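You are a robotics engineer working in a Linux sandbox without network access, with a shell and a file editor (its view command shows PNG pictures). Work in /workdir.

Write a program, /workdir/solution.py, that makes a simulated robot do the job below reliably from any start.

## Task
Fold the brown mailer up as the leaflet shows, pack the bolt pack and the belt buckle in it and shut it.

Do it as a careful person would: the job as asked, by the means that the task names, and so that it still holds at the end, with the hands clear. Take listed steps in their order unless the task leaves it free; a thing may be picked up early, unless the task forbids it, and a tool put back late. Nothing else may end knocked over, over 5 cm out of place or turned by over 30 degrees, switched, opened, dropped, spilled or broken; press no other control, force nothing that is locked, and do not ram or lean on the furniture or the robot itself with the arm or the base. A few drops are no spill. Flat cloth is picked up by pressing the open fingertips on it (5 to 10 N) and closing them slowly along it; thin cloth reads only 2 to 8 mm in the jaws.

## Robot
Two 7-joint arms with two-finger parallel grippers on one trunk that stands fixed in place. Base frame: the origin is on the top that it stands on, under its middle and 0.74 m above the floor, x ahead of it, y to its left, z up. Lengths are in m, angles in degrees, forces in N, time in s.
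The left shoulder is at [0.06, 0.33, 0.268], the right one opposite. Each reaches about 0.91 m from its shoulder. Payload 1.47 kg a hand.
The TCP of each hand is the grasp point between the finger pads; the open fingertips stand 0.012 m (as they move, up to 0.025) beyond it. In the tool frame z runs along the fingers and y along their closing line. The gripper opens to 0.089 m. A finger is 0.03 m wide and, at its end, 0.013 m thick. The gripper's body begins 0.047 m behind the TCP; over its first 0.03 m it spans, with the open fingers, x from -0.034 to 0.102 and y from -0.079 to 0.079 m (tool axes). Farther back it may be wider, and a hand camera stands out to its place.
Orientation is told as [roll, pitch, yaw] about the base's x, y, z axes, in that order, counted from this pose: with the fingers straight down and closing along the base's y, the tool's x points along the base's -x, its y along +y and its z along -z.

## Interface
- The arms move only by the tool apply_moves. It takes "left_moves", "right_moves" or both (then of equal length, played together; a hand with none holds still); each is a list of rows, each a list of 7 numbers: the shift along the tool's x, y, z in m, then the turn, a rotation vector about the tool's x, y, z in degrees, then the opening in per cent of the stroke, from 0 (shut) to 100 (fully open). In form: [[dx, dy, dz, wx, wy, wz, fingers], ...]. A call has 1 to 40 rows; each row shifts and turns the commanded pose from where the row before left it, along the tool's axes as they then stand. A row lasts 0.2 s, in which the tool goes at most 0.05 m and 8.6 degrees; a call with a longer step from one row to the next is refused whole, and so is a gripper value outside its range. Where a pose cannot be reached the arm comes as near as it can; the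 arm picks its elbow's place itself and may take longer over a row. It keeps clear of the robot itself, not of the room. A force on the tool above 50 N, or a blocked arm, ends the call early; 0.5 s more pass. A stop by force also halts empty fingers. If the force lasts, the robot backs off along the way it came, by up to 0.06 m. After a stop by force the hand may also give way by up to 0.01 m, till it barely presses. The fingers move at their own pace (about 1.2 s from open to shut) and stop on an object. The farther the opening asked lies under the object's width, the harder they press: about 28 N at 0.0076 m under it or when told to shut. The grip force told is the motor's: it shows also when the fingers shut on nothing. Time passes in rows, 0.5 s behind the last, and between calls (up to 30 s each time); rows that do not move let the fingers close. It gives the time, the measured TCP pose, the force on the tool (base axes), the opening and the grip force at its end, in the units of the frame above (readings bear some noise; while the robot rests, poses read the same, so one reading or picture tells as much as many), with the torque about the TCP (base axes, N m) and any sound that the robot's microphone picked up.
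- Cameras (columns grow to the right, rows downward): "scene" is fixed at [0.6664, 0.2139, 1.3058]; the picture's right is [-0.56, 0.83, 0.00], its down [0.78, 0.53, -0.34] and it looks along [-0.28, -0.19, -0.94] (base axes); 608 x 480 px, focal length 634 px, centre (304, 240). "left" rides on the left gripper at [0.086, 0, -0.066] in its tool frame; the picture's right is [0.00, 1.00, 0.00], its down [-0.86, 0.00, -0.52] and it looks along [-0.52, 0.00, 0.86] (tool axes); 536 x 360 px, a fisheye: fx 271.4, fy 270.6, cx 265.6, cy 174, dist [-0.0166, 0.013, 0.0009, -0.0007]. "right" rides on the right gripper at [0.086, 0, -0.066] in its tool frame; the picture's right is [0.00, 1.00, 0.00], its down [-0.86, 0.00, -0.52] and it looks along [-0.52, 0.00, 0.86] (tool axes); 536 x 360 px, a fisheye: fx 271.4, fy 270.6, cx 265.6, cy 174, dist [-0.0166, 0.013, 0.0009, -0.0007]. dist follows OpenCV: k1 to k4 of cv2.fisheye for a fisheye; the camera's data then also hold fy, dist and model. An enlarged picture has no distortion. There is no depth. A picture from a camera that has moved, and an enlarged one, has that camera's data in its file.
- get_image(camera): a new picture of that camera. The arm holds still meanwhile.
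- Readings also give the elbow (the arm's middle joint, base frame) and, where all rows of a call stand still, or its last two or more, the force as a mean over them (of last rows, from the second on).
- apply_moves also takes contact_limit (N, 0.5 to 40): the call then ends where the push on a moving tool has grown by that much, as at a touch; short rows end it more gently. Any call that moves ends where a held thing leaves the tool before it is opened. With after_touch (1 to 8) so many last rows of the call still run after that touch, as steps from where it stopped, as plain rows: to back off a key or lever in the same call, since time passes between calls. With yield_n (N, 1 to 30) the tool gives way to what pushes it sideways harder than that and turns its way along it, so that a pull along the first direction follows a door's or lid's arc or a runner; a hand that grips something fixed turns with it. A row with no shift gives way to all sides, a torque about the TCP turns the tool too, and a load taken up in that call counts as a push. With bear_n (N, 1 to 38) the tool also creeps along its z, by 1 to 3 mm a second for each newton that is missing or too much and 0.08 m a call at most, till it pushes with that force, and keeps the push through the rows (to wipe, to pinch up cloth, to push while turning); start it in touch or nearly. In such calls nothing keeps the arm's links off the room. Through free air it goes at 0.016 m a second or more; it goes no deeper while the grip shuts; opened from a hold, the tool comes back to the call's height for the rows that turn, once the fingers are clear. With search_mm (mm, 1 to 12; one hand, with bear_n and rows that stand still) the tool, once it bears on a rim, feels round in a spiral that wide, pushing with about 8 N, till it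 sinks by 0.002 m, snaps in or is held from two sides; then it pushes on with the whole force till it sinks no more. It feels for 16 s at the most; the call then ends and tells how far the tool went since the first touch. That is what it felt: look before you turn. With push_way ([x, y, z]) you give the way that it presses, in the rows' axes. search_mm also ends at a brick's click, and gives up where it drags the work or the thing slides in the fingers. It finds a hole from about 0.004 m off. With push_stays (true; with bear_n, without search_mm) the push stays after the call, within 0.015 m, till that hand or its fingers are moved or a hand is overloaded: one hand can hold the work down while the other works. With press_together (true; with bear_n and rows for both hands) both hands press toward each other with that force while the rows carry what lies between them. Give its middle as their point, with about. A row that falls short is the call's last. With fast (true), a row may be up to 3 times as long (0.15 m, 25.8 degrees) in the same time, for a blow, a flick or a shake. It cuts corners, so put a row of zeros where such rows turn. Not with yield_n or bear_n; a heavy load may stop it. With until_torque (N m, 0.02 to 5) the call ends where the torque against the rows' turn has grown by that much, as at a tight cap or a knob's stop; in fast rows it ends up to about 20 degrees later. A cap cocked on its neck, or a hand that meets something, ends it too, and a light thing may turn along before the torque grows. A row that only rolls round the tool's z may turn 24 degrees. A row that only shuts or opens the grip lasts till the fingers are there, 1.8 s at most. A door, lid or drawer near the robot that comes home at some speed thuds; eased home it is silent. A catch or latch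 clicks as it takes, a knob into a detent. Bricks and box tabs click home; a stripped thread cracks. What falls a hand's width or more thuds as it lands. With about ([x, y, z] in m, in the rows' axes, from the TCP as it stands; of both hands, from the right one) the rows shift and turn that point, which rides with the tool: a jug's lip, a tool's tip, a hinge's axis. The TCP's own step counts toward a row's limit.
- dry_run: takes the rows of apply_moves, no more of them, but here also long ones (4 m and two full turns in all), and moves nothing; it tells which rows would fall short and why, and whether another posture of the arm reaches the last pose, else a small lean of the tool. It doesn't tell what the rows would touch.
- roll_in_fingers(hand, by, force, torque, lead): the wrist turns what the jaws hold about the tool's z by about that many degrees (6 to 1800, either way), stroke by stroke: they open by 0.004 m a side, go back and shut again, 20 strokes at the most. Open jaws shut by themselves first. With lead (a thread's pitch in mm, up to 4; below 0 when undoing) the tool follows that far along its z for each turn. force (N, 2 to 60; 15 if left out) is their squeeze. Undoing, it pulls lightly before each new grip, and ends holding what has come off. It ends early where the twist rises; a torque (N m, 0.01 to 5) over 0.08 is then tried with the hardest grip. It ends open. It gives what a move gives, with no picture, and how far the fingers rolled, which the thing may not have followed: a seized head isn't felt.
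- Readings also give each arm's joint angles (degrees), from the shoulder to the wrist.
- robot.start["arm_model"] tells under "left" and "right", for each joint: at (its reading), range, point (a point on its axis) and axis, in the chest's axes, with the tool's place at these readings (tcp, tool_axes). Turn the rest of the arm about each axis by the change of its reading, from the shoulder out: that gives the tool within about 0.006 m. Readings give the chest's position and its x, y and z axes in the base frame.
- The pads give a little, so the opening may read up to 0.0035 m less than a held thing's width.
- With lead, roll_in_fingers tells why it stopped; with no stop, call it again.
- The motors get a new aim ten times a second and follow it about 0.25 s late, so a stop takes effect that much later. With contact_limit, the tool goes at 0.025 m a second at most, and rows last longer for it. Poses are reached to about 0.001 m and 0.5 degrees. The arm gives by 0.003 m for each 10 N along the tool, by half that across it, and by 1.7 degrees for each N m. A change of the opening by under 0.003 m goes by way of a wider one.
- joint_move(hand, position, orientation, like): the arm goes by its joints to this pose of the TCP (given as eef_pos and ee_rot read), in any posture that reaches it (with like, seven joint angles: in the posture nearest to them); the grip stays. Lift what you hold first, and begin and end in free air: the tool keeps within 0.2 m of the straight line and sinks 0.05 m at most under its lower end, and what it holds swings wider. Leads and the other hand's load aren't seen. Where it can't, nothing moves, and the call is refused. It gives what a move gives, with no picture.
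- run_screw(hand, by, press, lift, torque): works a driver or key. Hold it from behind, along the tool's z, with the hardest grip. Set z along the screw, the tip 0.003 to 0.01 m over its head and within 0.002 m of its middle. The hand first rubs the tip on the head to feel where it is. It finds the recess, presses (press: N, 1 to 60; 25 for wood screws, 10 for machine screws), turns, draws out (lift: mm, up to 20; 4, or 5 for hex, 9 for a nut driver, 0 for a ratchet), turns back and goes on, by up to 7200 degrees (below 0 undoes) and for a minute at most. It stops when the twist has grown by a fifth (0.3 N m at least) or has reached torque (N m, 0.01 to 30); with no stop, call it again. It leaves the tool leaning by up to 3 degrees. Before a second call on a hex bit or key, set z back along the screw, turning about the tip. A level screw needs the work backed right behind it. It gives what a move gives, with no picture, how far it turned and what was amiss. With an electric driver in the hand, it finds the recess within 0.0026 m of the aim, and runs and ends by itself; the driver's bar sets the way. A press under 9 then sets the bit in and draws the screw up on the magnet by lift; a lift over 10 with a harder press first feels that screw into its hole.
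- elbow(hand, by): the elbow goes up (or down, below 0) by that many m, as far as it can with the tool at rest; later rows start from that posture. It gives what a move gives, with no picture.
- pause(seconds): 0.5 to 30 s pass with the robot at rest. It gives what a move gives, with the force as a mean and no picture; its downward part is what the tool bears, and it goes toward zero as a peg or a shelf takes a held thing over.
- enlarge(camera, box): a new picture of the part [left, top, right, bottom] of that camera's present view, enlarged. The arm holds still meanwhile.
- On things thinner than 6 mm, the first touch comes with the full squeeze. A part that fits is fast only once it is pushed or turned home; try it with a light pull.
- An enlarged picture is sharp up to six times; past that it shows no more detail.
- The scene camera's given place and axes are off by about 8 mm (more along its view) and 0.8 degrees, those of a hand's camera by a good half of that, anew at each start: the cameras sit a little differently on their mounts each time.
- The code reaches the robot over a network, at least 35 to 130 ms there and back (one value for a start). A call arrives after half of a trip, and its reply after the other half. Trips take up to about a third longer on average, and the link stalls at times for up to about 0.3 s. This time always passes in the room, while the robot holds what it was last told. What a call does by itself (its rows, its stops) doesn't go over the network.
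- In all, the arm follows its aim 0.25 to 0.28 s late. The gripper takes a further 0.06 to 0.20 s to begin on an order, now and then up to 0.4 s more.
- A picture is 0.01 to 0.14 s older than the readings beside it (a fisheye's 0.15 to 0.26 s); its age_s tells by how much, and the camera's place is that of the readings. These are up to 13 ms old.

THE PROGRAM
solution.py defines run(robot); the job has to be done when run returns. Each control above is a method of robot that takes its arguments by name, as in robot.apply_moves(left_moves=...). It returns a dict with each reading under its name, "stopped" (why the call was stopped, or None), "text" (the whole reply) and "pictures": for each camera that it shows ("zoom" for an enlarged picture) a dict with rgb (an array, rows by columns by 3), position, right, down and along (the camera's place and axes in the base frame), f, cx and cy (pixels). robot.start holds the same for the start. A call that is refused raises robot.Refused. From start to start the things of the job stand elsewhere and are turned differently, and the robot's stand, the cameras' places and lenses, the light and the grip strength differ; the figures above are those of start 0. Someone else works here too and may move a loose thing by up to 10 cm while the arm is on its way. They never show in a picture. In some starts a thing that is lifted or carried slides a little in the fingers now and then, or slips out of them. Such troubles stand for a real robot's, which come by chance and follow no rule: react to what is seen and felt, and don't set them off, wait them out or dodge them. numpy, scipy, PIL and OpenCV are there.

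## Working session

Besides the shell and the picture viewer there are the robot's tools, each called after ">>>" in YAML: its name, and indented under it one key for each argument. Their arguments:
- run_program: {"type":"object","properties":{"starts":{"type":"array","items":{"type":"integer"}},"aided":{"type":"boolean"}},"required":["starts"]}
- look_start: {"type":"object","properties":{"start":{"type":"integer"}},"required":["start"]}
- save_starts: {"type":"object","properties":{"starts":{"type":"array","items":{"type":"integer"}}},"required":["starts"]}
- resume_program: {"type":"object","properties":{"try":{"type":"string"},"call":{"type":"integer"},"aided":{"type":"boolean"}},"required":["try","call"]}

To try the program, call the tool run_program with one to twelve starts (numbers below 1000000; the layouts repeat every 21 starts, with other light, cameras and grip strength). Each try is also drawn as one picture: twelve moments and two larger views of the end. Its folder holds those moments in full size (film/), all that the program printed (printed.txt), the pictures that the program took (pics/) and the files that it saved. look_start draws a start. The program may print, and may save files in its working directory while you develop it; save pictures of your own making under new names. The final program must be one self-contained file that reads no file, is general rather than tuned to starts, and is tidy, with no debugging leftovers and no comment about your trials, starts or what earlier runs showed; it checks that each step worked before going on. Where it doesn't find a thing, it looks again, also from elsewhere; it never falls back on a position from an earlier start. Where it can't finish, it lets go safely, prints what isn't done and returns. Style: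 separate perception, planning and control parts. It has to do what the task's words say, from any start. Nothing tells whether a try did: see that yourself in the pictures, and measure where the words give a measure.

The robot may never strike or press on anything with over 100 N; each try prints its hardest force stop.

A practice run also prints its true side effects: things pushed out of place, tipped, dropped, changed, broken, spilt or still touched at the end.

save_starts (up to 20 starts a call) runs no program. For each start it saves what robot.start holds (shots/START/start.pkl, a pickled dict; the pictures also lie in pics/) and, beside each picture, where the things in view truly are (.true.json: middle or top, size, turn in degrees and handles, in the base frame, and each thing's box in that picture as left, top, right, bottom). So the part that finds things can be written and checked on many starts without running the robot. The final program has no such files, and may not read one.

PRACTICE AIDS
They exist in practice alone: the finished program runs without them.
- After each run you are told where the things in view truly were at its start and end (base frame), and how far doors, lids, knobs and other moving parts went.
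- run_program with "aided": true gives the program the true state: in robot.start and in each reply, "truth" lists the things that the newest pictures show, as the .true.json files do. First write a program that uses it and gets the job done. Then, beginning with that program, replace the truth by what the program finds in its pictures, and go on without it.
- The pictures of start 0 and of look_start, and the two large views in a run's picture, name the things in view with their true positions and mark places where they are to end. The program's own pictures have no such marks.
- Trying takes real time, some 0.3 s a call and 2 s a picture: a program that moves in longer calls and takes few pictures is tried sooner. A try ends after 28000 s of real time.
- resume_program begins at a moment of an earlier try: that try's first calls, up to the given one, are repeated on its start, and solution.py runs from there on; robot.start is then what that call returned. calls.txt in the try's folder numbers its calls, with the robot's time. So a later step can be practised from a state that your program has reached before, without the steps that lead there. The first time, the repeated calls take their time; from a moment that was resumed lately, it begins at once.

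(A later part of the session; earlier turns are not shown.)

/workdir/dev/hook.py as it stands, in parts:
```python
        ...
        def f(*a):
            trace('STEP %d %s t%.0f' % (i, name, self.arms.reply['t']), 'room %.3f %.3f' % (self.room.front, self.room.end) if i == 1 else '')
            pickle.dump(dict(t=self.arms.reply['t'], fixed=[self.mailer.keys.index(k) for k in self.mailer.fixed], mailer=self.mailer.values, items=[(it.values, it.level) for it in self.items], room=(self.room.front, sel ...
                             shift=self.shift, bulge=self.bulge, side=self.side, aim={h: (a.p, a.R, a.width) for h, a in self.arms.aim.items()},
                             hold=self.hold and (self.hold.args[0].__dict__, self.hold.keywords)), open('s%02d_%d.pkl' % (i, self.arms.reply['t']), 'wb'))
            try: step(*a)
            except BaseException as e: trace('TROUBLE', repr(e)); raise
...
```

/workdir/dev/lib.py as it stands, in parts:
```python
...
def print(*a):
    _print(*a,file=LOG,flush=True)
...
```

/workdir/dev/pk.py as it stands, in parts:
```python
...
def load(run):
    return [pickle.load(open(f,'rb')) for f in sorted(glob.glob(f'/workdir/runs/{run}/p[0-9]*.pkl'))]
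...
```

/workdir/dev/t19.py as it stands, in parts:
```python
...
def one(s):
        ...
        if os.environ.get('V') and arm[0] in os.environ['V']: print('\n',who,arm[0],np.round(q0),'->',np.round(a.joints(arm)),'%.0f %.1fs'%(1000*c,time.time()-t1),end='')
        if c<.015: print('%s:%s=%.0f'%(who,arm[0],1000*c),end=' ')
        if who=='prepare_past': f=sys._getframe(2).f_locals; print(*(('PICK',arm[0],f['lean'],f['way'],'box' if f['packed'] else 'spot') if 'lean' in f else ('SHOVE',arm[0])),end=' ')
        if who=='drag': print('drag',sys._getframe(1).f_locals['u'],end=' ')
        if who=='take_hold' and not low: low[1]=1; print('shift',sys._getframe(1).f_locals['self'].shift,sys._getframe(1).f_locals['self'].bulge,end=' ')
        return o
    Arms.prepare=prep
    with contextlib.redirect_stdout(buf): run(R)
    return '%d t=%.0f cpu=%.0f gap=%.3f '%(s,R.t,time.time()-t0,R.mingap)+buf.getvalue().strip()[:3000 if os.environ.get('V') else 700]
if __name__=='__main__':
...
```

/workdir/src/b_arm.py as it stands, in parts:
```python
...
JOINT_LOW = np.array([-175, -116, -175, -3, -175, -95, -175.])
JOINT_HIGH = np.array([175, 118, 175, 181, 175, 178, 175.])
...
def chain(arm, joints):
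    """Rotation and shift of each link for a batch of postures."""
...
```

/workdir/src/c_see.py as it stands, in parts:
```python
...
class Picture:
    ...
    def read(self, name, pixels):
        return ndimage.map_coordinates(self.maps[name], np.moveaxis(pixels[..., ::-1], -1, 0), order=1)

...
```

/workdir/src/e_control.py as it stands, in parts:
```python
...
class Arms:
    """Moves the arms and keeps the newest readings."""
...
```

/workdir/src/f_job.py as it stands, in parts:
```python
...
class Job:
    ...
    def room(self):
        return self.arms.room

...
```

```bash
cd /workdir; ls runs | tail -30; cat dev/off.py | head -60
```

```text
054_start27
054_start28
054_start29
054_start31
054_start32
054_start34
054_start36
054_start37
054_start38
055_start42
055_start43
055_start45
055_start48
055_start49
055_start50
055_start54
055_start56
055_start58
055_start60
055_start61
055_start62
056_start56
057_start42
058_start14
058_start19
058_start9
059_start42
060_start42
061_start14
061_start9
# offline helpers
import sys,pickle,json,glob,os
os.chdir('/tmp')
for f in sorted(glob.glob('/workdir/src/[a-f]_*.py'))+['/workdir/dev/dbg.py']: exec(compile(open(f).read(),f,'exec'))
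trace=print
CORNER={0:(.37,.49),1:(.32,.39),3:(.32,.39),6:(.32,.39),5:(.37,.39),10:(.37,.39),**{k:(.37,.44) for k in(2,4,7,8,18)},**{k:(.37,.49) for k in(13,15,16)},**{k:(.37,.54) for k in(9,11,12,14,17,19,20)}}
def start(s):
    r=pickle.load(open(f'/workdir/shots/{s}/start.pkl','rb')); T={}
    for f in glob.glob(f'/workdir/shots/{s}/pics/*.true.json')+glob.glob(f'/workdir/shots/{(s+21)%42}/pics/*.true.json'):
        for t in json.load(open(f))['things']: T.setdefault(t['name'],t)
    r['truth']=list(T.values()); return r
def why(room,arm,path,now,other):
    b=best_postures(room,arm,[path],now,other,AT_WORK)
    if not b:
        seeds=np.random.default_rng(0).uniform(JOINT_LOW,JOINT_HIGH,(100,7))
        print('unreachable at',[i for i,h in enumerate(path) if not solve(arm,h,seeds,40)[1].any()],'of',len(path)); return
    for c,p,q in b[:1]:
        T=follow(arm,q,path)[0][:,0]; C=spheres(arm,T); out={}
        for i,box in enumerate(room.fixed): out['fix%d'%i]=np.where(LINK>=2,box_gap(C,*box)-RADIUS,1)
        near=(LINK>=3)&(LINK<7); out['table']=np.where(near,box_gap(C,*room.table)-RADIUS,1)
        out['handtable']=np.where((LINK==7)&~FINGER,box_gap(C,(-1,-2,-.04),(room.front,room.end,-.008))-RADIUS,1)
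        for i,(n,ax,o,box) in enumerate(room.work): out['work%d'%i]=np.where(near,box_gap((C-o)@ax,*box)-RADIUS,1)
        d=lambda a,ra,b,rb:(np.linalg.norm(a[:,:,None]-b[:,None],axis=-1)-ra[:,None]-rb).min(2)
        out['self']=np.where(LINK>=5,d(C,RADIUS,C[:,LINK<=2],RADIUS[LINK<=2]),1); m=(LINK==3)|(LINK==4); out['self2']=np.where(LINK==7,d(C,RADIUS,C[:,m],RADIUS[m]),1)
        if other is not None: out['other']=np.where(LINK>=2,d(C,RADIUS,spheres(OTHER[arm],other),RADIUS),1)
        print('  why %.3f'%c,np.round(T[0]),np.round(T[-1]),'J6min %.0f J4 %.0f-%.0f lim %.0f'%(np.abs(T[:,5]).min(),T[:,3].min(),T[:,3].max(),np.minimum(T-JOINT_LOW,JOINT_HIGH-T).min()),' '.join('%s=%.3f@%d/%d:s%d'%(k,v.min(),v.min(1).argmin(),len(T),v.min(0).argmin()-len(LINK_SPHERES)) for k,v in out.items() if v.min()<.025))
WHY=False
_prep=Arms.prepare
def prep(s,arm,path,*a,**k):
    try: return _prep(s,arm,path,*a,**k)
    except Trouble:
        if WHY: why(s.room,arm,sum(path.values(),[]),s.joints(arm),s.joints(OTHER[arm]))
        raise
Arms.prepare=prep
```

```bash
cd /workdir; sed -n 296,430p src/f_job.py; cat dev/t70.py; cat dev/t72.py; cat dev/e0.py
```

```text
            self.right(stroke, 'fold', 'ease', 'leave')
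        stroke = self.arms.prepare('right', wing_squeeze_stroke(box, *self.lid_angles(), last))
        self.right(stroke, 'approach', 'sweep', 'squeeze')
        self.arms.feel('right', 'the wing on the lid', .005, .014)
        if last:
            self.let_go()
            self.right(stroke, 'lower')
            self.mailer['lid'] = 33
        self.arms.wait(10)
        self.right(stroke, 'leave')
        self.check({'lid': (self.mailer['lid'], -90), ('wing', side): (103, 80)})

    def pack(self, item, u):
        """Lays the item across the mailer's floor at u. One that lies awkwardly is first brought into easy reach."""
        others = [other for other in self.items if other is not item]
        for _ in range(6):
            self.eyes.find_item(item, self.box, [item.frame.origin, self.box.origin, (.2, -.31), (.2, .31)])
            outline = self.box.from_base(item.rim()[:, 0])
            if (outline.min(0)[:2] > (u - .045, -.058)).all() and (outline.max(0)[:2] < (u + .045, .064)).all():
                return
            for arm, stroke, pick in self.hover(item, self.box.to_base((u, 0, 0)), free_spots(self.room, self.box, item, others)):
                seen = item.frame
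                if not locate_item(item, self.eyes.picture(arm), seen.origin, .03, self.box) or abs(wrap(item.frame.yaw - seen.yaw)) > 12:
                    raise Trouble(f'the {item.name} is no longer where it was')
                if self.arms.gets_through(arm, stroke | pick()):
                    self.carry(item, arm, stroke | pick())
                    break
            else:
                self.shove(item, others)
            self.look()
        raise Trouble(f'the {item.name} does not come to lie in the mailer')

    def hover(self, item, place, spots):
        """Brings a hand over the item in one way after another, each with a stroke to its place or else to a free spot."""
        arms = sorted(OTHER, key=lambda arm: -abs(SHOULDER[arm][1] - item.frame.y))
        plans = [(arm, 0, way, True) for way in (1, -1) for arm in arms]
        plans += [(arm, lean, way, False) for lean in (0, 20, -20, 35, -35, 50, -50) for arm in arms for way in (1, -1)]
        for margin in (.015, .006):
            for arm, lean, way, packed in list(plans):
                pick, at = pick_stroke(item, lean, way), AT_PACKING if packed or item.level else AT_TABLE
                if max(best_postures(self.room, arm, [whole(pick)], self.arms.joints(arm), None, at), key=itemgetter(0), default=[0])[0] < margin:
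                    continue
                goals = [[Frame(*place[:2], self.box.yaw - 90 * way)]] if packed else \
                        [[Frame(*spot, item.frame.yaw + spin) for spin in (0, 60, -60, 120, -120)] for spot in spots]
                for group in goals:
                    strokes = [pick | rest for goal in group for rest in place_strokes(item, lean, way, self.box, goal, packed)]
                    try:
                        stroke = self.arms.prepare_past(arm, strokes, at, margin)
                    except NoWay:
                        continue
                    plans.remove((arm, lean, way, packed))
                    yield arm, stroke, partial(pick_stroke, item, lean, way)
                    break

    def shove(self, item, others):
        for strokes in shove_strokes(self.room, self.box, item, others):
            for arm in OTHER:
                try:
                    stroke = self.arms.prepare_past(arm, strokes, AT_TABLE, .006)
                except NoWay:
                    continue
                if self.arms.gets_through(arm, stroke):
                    down, push, leave = (stroke[name][0].p for name in ('down', 'push', 'leave'))
                    self.arms.move(arm, stroke['down'], step=.005, contact_limit=4.)
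                    self.arms.move(arm, [self.arms.aim[arm].shifted(push - down)], step=.005, contact_limit=10.)
                    self.arms.move(arm, [self.arms.aim[arm].shifted(leave - push)])
                    item.values[:2] += .7 * (push - down)[:2]
                    return self.arms.park(arm)
        raise NoWay(f'the {item.name} is out of reach')

    def carry(self, item, arm, stroke):
        """Picks the item up and takes it to the goal. If something is in the way there, it is put back."""
        held = f'the {item.name}', item.size[1] - .007, item.size[1] + .004
        self.arms.move(arm, stroke['approach'], step=.02)
        self.arms.reach(arm, stroke['down'], 8.)
        self.arms.grip(arm, 0)
        self.arms.feel(arm, *held)
        self.arms.move(arm, stroke['lift'] + stroke['carry'], step=.02, swing=7, carrying=True)
        self.arms.feel(arm, *held)
        self.arms.move(arm, stroke['lower'], step=.004, contact_limit=4.)
        if self.arms.aim[arm].p[2] > stroke['lower'][0].p[2] + .02:
            self.arms.move(arm, stroke['carry'][::-1] + stroke['lift'], step=.02, swing=7)
            self.arms.move(arm, [stroke['down'][0].opened(0.)], step=.004, contact_limit=4.)
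            self.arms.grip(arm, stroke['down'][0].width)
            self.arms.move(arm, stroke['approach'][::-1])
            return
        above = (self.arms.aim[arm].p[2] - stroke['lower'][0].p[2]) * UP
        self.arms.move(arm, [hand.shifted(above) for hand in stroke['settle']], step=.003)
        self.arms.grip(arm, stroke['leave'][0].width)
        self.arms.move(arm, stroke['leave'][1:])
        item.put(stroke_end(item.frame, stroke['down'] + stroke['settle']))
        self.arms.park(arm)

    def shut(self):
        stop = self.arms.prepare('left', backstop_stroke(self.box), either_way=True)
        self.arms.move('left', stop['approach'])
        stroke = self.arms.prepare('right', shut_stroke(self.box), either_way=True)
        self.right(stroke, 'approach')
        self.right(stroke, 'lead', 'press', step=.004, swing=3)
        self.right(stroke, 'leave')
        self.arms.move('left', stop['leave'])
        self.mailer.fix({('wing', 1): 90, ('wing', -1): 90, 'back': 89})
        self.mailer['lid'] = 90
        self.mind()
        self.arms.park('left')
        self.check({'lid': (89, 84), 'tuck': (92, 80)})
        self.arms.park('right')


def run(robot):
    job = Job(robot)
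    steps = job.steps()
    failures = 0
    while steps and failures < 4:
        name, folds, step, *arguments = steps[0]
        try:
            if failures:
                job.recover()
                if folds is not None:
                    job.look(*folds)
            step(*arguments)
            steps, failures = steps[1:], 0
        except (Trouble, robot.Refused) as trouble:
            print(f'Trouble in {name}: {trouble}')
            failures += 1
    if steps:
        for way_out in (job.recover, job.let_go):
            try:
                way_out()
            except (Trouble, robot.Refused) as trouble:
                print(f'Trouble in letting go: {trouble}')
        print('Not done: ' + ', '.join(name for name, *_ in steps) + '.')
    else:
        print('The mailer is folded, packed and shut.')
exec(open('/workdir/dev/pk.py').read())
D=load('055_start56')
q0=np.array(D[4]['reading']['left_joint angles'],float); other=np.array(D[5]['reading']['right_joint angles'],float)
s=pickle.load(open(sorted(glob.glob('/workdir/runs/055_start56/s01_*'))[0],'rb')); room=Room(*s['room']); print(s['room'],other)
views=[view_stroke(np.array((.22,.11,0)),0,73,.38,0,s['aim']['left'][2])]
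b=best_postures(room,'left',[whole(v) for v in views],q0,other,IN_AIR)
w=[q0]+route(room,'left',q0,b[0][2],other)
for a,q in zip(w,w[1:]):
    L=np.linspace(a,q,40); G=room.gaps('left',L,other)
    print(q.round(), tool_pose('left',q)[0].round(3), G.min(1).round(3))
exec(open('/workdir/dev/pk.py').read())
D=load('055_start42')
for k in (17,18): print(D[k]['reading']['t'],D[k]['reading']['left_joint angles'],D[k]['reading']['left_eef_pos'],D[k]['reading']['left_gripper_width'],D[k]['reading']['right_joint angles'],D[k]['mailer'])
s=pickle.load(open(sorted(glob.glob('/workdir/runs/055_start42/s04_*'))[0],'rb')); room=Room(*s['room'])
class J(Job):
    def __init__(s): pass
job=J(); job.mailer=Mailer(); job.mailer.values[:]=D[18]['mailer']; job.arms=type('A',(),{})(); job.arms.room=room; job.mind()
q0=np.array(D[17]['reading']['left_joint angles'],float); other=np.array([-88,51,118,122,-43,88,-135.])
goal=work_place(room,1,s['shift']); box=job.box; by=wrap(goal.yaw-box.yaw); print(goal.origin,goal.yaw,box.origin,box.yaw)
frames=[box]; st=carry_stroke([f.mirrored(1) for f in frames],min(job.mailer['front'],86),{})
b=best_postures(room,'left',[whole(st)],q0,other,AT_WORK)
for c,i,q in b[:3]: print(round(c,3),q.round())
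w=[q0]+route(room,'left',q0,b[0][2],other)
for a,q in zip(w,w[1:]):
    L=np.linspace(a,q,40); G=room.gaps('left',L,other)
    print(q.round(), tool_pose('left',q)[0].round(3), G.min(1).round(3)); print(tool_pose('left',L[::5])[0].round(3))
print('----')
rng=np.random.default_rng(1)
for k in range(3):
    o=other+rng.uniform(-.5,.5,7); job.mailer.values[:]=D[18]['mailer']
    b=best_postures(room,'left',[whole(st)],q0,o,AT_WORK)
    w=[q0]+route(room,'left',q0,b[0][2],o)
    print(len(w)-1,[q.round().astype(int).tolist() for q in w[1:]])
    if len(w)<=3:
        for a,q in zip(w,w[1:]):
            L=np.linspace(a,q,41); G=room.gaps('left',L,o)
            print('   ',G.min(1).round(3)); print(tool_pose('left',L[::5])[0].round(3).tolist())
```

```bash
cd /workdir; cp -r src dev/src_v6; cat dev/sub.py; python - <<'E'
s=open('dev/t19.py').read()
s=s.replace("    Arms.prepare=prep\n","""    Arms.prepare=prep
    global route
    import copy
    P=[]; _route=route
    def route(room,arm,a,b,other,*r):
        t1=time.time(); w=_route(room,arm,a,b,other,*r); f=sys._getframe(1); names=[]
        while f: names.append(f.f_code.co_name); f=f.f_back
        P.append(dict(s=s,room=copy.deepcopy(room.__dict__),arm=arm,a=a,b=b,other=other,w=w,t=time.time()-t1,who=[n for n in names if n not in('go_to','prepare','prep')][:2])); return w
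""").replace("    return '%d t=","    pickle.dump(P,open('/tmp/routes_%d.pkl'%s,'wb'))\n    return '%d t=")
open('dev/t19.py','w').write(s)
E
export OMP_NUM_THREADS=1 OPENBLAS_NUM_THREADS=1; time python dev/t19.py "list(range(21))" | cut -c1-330
```

```text
def sub(p,*pairs):
    s=open('/workdir/'+p).read()
    for a,b in pairs:
        assert s.count(a)==1,(p,a,s.count(a))
        s=s.replace(a,b)
    open('/workdir/'+p,'w').write(s)
0 t=618 cpu=24 gap=0.016 drag -0.125 shift 0.02 (0.06, -0.02) PICK l 0 1 box PICK l 0 1 box The mailer is folded, packed and shut.
1 t=679 cpu=45 gap=0.009 -picturr0 -picturr0 -picturr0 -picturr0 -dragr0 drag 0.125 drag 0 shift 0 (0.06, -0.02) take_hold:l=10 take_hold:l=13 PICK l -20 1 spot PICK l 0 1 box PICK r -20 1 spot PICK r 0 1 box The mailer is folded, packed and shut.
2 t=667 cpu=37 gap=0.017 drag -0.125 shift 0 (0.06, -0.02) PICK r 0 -1 spot PICK l 0 1 box PICK r -50 1 spot PICK r 0 1 box The mailer is folded, packed and shut.
3 t=656 cpu=40 gap=0.009 drag:r=12 drag -0.125 shift 0 (0.06, -0.02) take_hold:l=10 take_hold:l=13 PICK r 0 1 box SHOVE r PICK r 0 1 box The mailer is folded, packed and shut.
4 t=641 cpu=34 gap=0.020 -picturr0 -picturr0 -picturr0 -picturr0 -picturr0 -picturr0 -picturr0 -picturr0 drag -0.125 shift 0 (0.06, -0.02) PICK r -35 1 spot PICK l 0 1 box PICK r 0 1 box The mailer is folded, packed and shut.
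5 t=618 cpu=22 gap=0.020 -picturr0 -picturr0 -picturr0 -picturr0 drag -0.125 take_hold:l=14 shift 0 (0.06, -0.05) PICK r 0 1 box PICK r 0 1 box The mailer is folded, packed and shut.
6 t=685 cpu=42 gap=0.009 -picturr0 -picturr0 -picturr0 -picturr0 -picturr0 -dragr0 -dragr0 drag 0 -dragr0 drag 0.125 drag 0 shift 0 (0.06, -0.02) take_hold:l=10 take_hold:l=13 PICK r -20 1 spot PICK l 0 1 box SHOVE r PICK r 0 1 box The mailer is folded, packed and shut.
7 t=652 cpu=29 gap=0.006 -picturr0 -picturr0 -picturr0 -picturr0 drag -0.125 shift 0 (0.06, -0.02) PICK l 0 1 box prepare_past:r=6 PICK r 20 1 spot PICK r 0 1 box The mailer is folded, packed and shut.
8 t=669 cpu=34 gap=0.018 -picturr0 -picturr0 -picturr0 -picturr0 -dragr0 drag 0.125 drag 0 shift 0 (0.06, -0.02) PICK r 20 -1 spot PICK l 0 1 box PICK l -35 -1 spot PICK r 0 1 box The mailer is folded, packed and shut.
9 t=668 cpu=42 gap=0.018 drag -0.125 shift 0 (0.06, -0.02) PICK r -20 -1 spot PICK l 0 1 box PICK l 0 1 spot PICK r 0 1 box The mailer is folded, packed and shut.
10 t=670 cpu=48 gap=0.020 drag -0.125 take_hold:l=14 shift 0 (0.06, -0.02) PICK r 20 1 spot PICK r 0 1 box PICK l -20 -1 spot PICK r 0 1 box The mailer is folded, packed and shut.
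11 t=688 cpu=41 gap=0.020 drag -0.125 shift 0 (0.06, -0.02) prepare_past:l=10 SHOVE l PICK r -20 1 spot PICK l 0 1 box PICK r 0 1 spot PICK r 0 1 box The mailer is folded, packed and shut.
12 t=663 cpu=50 gap=0.019 drag -0.125 shift 0 (0.06, -0.02) PICK l 20 -1 spot PICK l 0 1 box PICK l 0 -1 spot PICK r 0 1 box The mailer is folded, packed and shut.
13 t=613 cpu=24 gap=0.016 drag -0.125 shift 0.04 (0.06, -0.05) PICK r 0 -1 box PICK l 0 1 box The mailer is folded, packed and shut.
14 t=634 cpu=27 gap=0.016 drag -0.125 shift 0 (0.06, -0.02) PICK l 0 1 box PICK l 0 -1 spot PICK r 0 1 box The mailer is folded, packed and shut.
15 t=642 cpu=27 gap=0.020 -picturr0 drag 0 shift 0 (0.06, -0.02) PICK r -20 1 spot PICK l 0 1 box PICK r 0 1 box The mailer is folded, packed and shut.
16 t=643 cpu=58 gap=0.020 drag -0.125 shift 0 (0.06, -0.02) PICK l 0 1 box PICK r 20 1 spot PICK r 0 1 box The mailer is folded, packed and shut.
17 t=618 cpu=27 gap=0.017 drag -0.125 shift 0.04 (0.06, -0.02) PICK l 0 1 box PICK l 0 1 box The mailer is folded, packed and shut.
18 t=665 cpu=64 gap=0.009 -picturr0 -picturr0 -picturr0 -picturr0 drag 0 shift 0 (0.06, -0.02) PICK r 0 1 spot PICK l 0 1 box prepare_past:r=8 PICK r -50 1 spot PICK r 0 1 box The mailer is folded, packed and shut.
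19 t=647 cpu=32 gap=0.020 -dragr0 drag 0.125 drag 0 shift 0 (0.06, -0.02) PICK l 0 1 box PICK l 0 1 spot PICK r 0 1 box The mailer is folded, packed and shut.
20 t=637 cpu=29 gap=0.020 drag -0.125 shift 0 (0.06, -0.02) PICK l 0 1 box PICK l 0 1 spot PICK r 0 1 box The mailer is folded, packed and shut.
real	6m30.041s
user	12m37.731s
sys	0m11.193s
```

```bash
cd /workdir; mkdir -p dev/routes; cp /tmp/routes_*.pkl dev/routes/; cat > dev/t80.py <<'E'
exec(open("/workdir/dev/off.py").read())
import collections
def parts(arm,q):
    q=np.atleast_2d(q); ax=np.abs(chain(arm,q)[0][3][:,2,1])
    slack=np.minimum(q-JOINT_LOW,JOINT_HIGH-q)
    return np.c_[np.maximum(0,ax-.4)*np.maximum(0,125-q[:,3]),np.maximum(0,22-slack[:,4:].min(1)),np.maximum(0,15-np.abs(q[:,5])),np.maximum(0,45-q[:,3]),np.maximum(0,22-slack[:,:3].min(1))]
P=sum((pickle.load(open(f,'rb')) for f in glob.glob(sys.argv[1] if len(sys.argv)>1 else '/workdir/dev/routes/*.pkl')),[])
print(len(P),'routes; legs',sorted(collections.Counter(len(p['w'] or []) for p in P).items()),'cpu',sum(p['t'] for p in P))
G=collections.defaultdict(list)
for p in P:
    if p['w']: G[p['who'][0]+':'+p['arm'][0]].append((parts(p['arm'],p['b'])[0],[parts(p['arm'],w)[0] for w in p['w'][:-1]]))
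for k,v in G.items():
    g=np.array([x[0] for x in v]); w=np.array(sum((x[1] for x in v),[])).reshape(-1,5)
    print('%-22s n=%3d goal odd>5 %s max %s | way n=%d odd>5 %s'%(k,len(v),(g>5).sum(0),g.max(0).round(),len(w),(w>5).sum(0)))
E
export OMP_NUM_THREADS=1 OPENBLAS_NUM_THREADS=1; python dev/t80.py
```

```text
1938 routes; legs [(0, 1), (1, 1319), (2, 355), (3, 181), (4, 55), (5, 22), (6, 3), (7, 2)] cpu 157.4061198234558
pictures:r             n=750 goal odd>5 [82  0  0  0  0] max [22.  0.  0.  0.  0.] | way n=151 odd>5 [41  4  0  0  0]
park:r                 n=252 goal odd>5 [0 0 0 0 0] max [2. 0. 0. 0. 0.] | way n=60 odd>5 [2 0 0 0 1]
pictures:l             n=141 goal odd>5 [0 0 0 0 0] max [0. 0. 0. 0. 0.] | way n=38 odd>5 [1 0 3 0 2]
park:l                 n=216 goal odd>5 [0 2 0 0 0] max [0. 7. 0. 0. 0.] | way n=261 odd>5 [5 0 9 0 0]
drag:r                 n= 26 goal odd>5 [0 0 0 0 0] max [0. 0. 0. 0. 2.] | way n=23 odd>5 [0 0 2 0 1]
reach_front_wall:r     n= 21 goal odd>5 [11  0  0  0  0] max [22.  0.  0.  0.  0.] | way n=11 odd>5 [2 0 3 0 0]
take_hold:l            n= 84 goal odd>5 [7 0 0 0 0] max [22.  3.  0.  0.  1.] | way n=153 odd>5 [3 0 8 0 0]
raise_back_wall:r      n= 21 goal odd>5 [19  0  0  0  0] max [13.  0.  0.  0.  0.] | way n=0 odd>5 [0 0 0 0 0]
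fold_ears:r            n= 84 goal odd>5 [44  0  0  0  0] max [28.  0.  0.  0.  3.] | way n=1 odd>5 [1 0 0 0 0]
tilt_lid:r             n= 42 goal odd>5 [38  0  0  0  0] max [9. 0. 0. 0. 0.] | way n=38 odd>5 [0 0 0 0 0]
roll_wall:r            n= 42 goal odd>5 [22  1  0  0  0] max [20. 11.  0.  0.  0.] | way n=22 odd>5 [3 0 0 0 0]
turn_round:r           n= 42 goal odd>5 [0 0 0 0 0] max [0. 0. 0. 0. 0.] | way n=1 odd>5 [0 0 0 0 0]
fold_tuck:r            n= 21 goal odd>5 [16  0  0  0  0] max [6. 0. 0. 0. 0.] | way n=3 odd>5 [1 0 0 0 0]
fold_wing:r            n= 84 goal odd>5 [63  0  0  0  0] max [20.  0.  0.  0.  0.] | way n=70 odd>5 [41  0  0  0  0]
prepare_past:r         n= 39 goal odd>5 [12  3  0  0  0] max [22. 10.  0.  2.  0.] | way n=75 odd>5 [10  0  2  0  0]
prepare_past:l         n= 30 goal odd>5 [8 3 0 0 0] max [29.  9.  0.  3.  0.] | way n=44 odd>5 [3 2 2 0 0]
shut:l                 n= 21 goal odd>5 [0 0 0 0 0] max [1. 0. 0. 0. 0.] | way n=28 odd>5 [0 0 0 0 0]
shut:r                 n= 21 goal odd>5 [3 0 0 0 0] max [10.  0.  0.  0.  0.] | way n=18 odd>5 [15  0  0  0  0]
```

```bash
cd /workdir; grep -h "DRY" runs/05[45]_*/log.txt | cut -c1-260 | awk 'NR%3==1' | head -14; grep -c DRY runs/055_*/log.txt; cat src/d_strokes.py | sed -n '/^def parking/,/^def /p;/^def view_stroke/,/^def /p;/^def pick_stroke/,/^def shove/p'
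```

```text
   DRY 4 left hand would fall short: row 2 (row 2: the arm would meet the robot's body; short by 0.076 m and 0.0 degrees; another posture of the arm reaches the last pose)
   DRY 24 [  5.  62.  88. 120. -83.  62.  54.] right hand would fall short: row 2, 5 (row 2: the arm would meet the other arm; short by 0.051 m and 0.0 degrees; another posture of the arm reaches the last pose)
   DRY 24 [-69. -19. 151. 126.  79.  10. 103.] right hand would fall short: row 3, 4, 5 (row 3: the arm would meet the robot's body; short by 0.016 m and 0.0 degrees; another posture of the arm reaches the last pose)
   DRY 24 [   6.   42.   68.  125.  -88.   21. -130.] right hand would fall short: row 3, 4, 5 (row 3: the arm would meet the robot's body; short by 0.016 m and 0.0 degrees; another posture of the arm reaches the last pose)
   DRY 24 [ 95.  17. -12. 127.  72.   5. -73.] right hand would fall short: row 3, 4, 5 (row 3: the arm would meet the robot's body; short by 0.016 m and 0.0 degrees; another posture of the arm reaches the last pose)
   DRY 24 [  -3.   82.   90.  127. -108.   58.   44.] right hand would fall short: row 3, 4, 5 (row 3: the arm would meet the robot's body; short by 0.016 m and 0.0 degrees; another posture of the arm reaches the last pose)
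   DRY 24 [ 55. -27.  10. 163. -13.  75. -24.] left hand would fall short: row 3, 4, 5 (row 3: the arm would meet the robot's body; short by 0.018 m and 0.0 degrees; another posture of the arm reaches the last pose)
   DRY 24 [ 90.  12. -24. 141. 168. -59. 162.] left hand would fall short: row 3, 4, 5 (row 3: the arm would meet the robot's body; short by 0.016 m and 0.0 degrees; another posture of the arm reaches the last pose)
   DRY 24 [ 22.  16.  49. 143. 155. -64.   1.] left hand would fall short: row 3, 4, 5 (row 3: the arm would meet the robot's body; short by 0.016 m and 0.0 degrees; another posture of the arm reaches the last pose)
   DRY 24 [ 27. -33.  39. 163.   0.  73. 143.] left hand would fall short: row 3, 4, 5 (row 3: the arm would meet the robot's body; short by 0.021 m and 0.0 degrees; another posture of the arm reaches the last pose)
   DRY 24 [  13.   33.   58.  125. -162.   11.  128.] right hand would fall short: row 3, 4, 5 (row 3: the arm would meet the robot's body; short by 0.007 m and 0.0 degrees; another posture of the arm reaches the last pose)
   DRY 24 [ 81.  32. -10. 129. 167. -68. -12.] left hand would fall short: row 3, 4, 5 (row 3: the arm would meet the robot's body; short by 0.009 m and 0.0 degrees; another posture of the arm reaches the last pose)
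   DRY 24 [-96. -55. 140.  91. -76. -60.  61.] right hand would fall short: row 3, 4, 5 (row 3: the arm would meet the robot's body; short by 0.012 m and 0.0 degrees; another posture of the arm reaches the last pose)
   DRY 24 [ -4. -10.  47. 156. -16.  76. 160.] left hand would fall short: row 3, 4, 5 (row 3: the arm would meet the robot's body; short by 0.013 m and 0.0 degrees; another posture of the arm reaches the last pose)
runs/055_start42/log.txt:0
runs/055_start43/log.txt:0
runs/055_start45/log.txt:4
runs/055_start48/log.txt:0
runs/055_start49/log.txt:29
runs/055_start50/log.txt:0
runs/055_start54/log.txt:0
runs/055_start56/log.txt:0
runs/055_start58/log.txt:0
runs/055_start60/log.txt:8
runs/055_start61/log.txt:0
runs/055_start62/log.txt:0
def parking(arm, width):
    return [Frame(0, 0, 0).hand((.45, -handedness(arm) * y, .25), UP, U, width) for y in (.36, .28)]


def view_stroke(target, azimuth, elevation, distance, roll, width):
def view_stroke(target, azimuth, elevation, distance, roll, width):
    """Sets the hand's camera off from the target by that bearing and distance, with the target clear of the fingers."""
    R = Frame(0, 0, 0).hand((0, 0, 0), bearing(azimuth, elevation + 17), bearing(azimuth, elevation - 73)).R
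    R = turn(bearing(azimuth, elevation), roll) @ R
    return dict(view=[Hand(target + distance * bearing(azimuth, elevation) - R @ (.086, 0, -.066), R, width)])


def pinch_place(room, box):
def pick_stroke(item, lean, way):
    grip = item_grip(item, item.frame, item.level, lean, way)
    round_it = grip.opened(.056 if item.level else .074)
    return dict(approach=[round_it.backed(.1), round_it.backed(.035)], down=[round_it], lift=[grip.shifted(.02 * UP)])


def place_strokes(item, lean, way, box, goal, packed):
    """Ways to carry the picked item to the goal, turning either way round, and to set it down there.

    It goes low, except near the mailer. One that is packed comes in past the lid's wings, and is eased against the back
    wall to leave room for the tuck flap."""
    def carried(frame):
        apart = box_gap(box.from_base(frame.origin), (-.095, -.06, 0), (.095, .06, 0))
        return item_grip(item, frame, np.interp(apart, (.09, .14), (.085, .035)), lean, way)
    u = np.clip(box.from_base(item.frame.origin)[0], -.19, .19)
    gates = [Frame(*box.to_base((u, v, 0))[:2], goal.yaw) for v in (-.005, -.05)] if packed else [goal]
    down = item_grip(item, goal, CARD * packed + .002, lean, way)
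    rest = down.shifted(box.axes @ (0, .009 * packed, 0))
    free = rest.opened(item.size[1] + .007)
    by = wrap(goal.yaw - item.frame.yaw)
    return [dict(carry=[carried(frame) for frame in [item.frame] + slide(item.frame, gate, spin) + [goal]],
                 lower=[down], settle=[rest], leave=[free, free.shifted(.09 * UP)])
            for gate in gates for spin in (by, by - 360 * np.sign(by)) if abs(spin) < 290]


def free_spots(room, box, item, others):
    """Places on the table from where the item is easily packed, whichever way it lies."""
    front = min(.29, room.front - .065)
    spots = [(front, box.y + .27), (.21, box.y + .24), (front, box.y + .33), (front, box.y - .23), (front, box.y - .29)]
    return [spot for spot in spots if np.linalg.norm(spot - item.values[:2]) > .03
            and all(np.linalg.norm(spot - other.values[:2]) > .12 for other in others)]


def shove_strokes(room, box, item, others):
```

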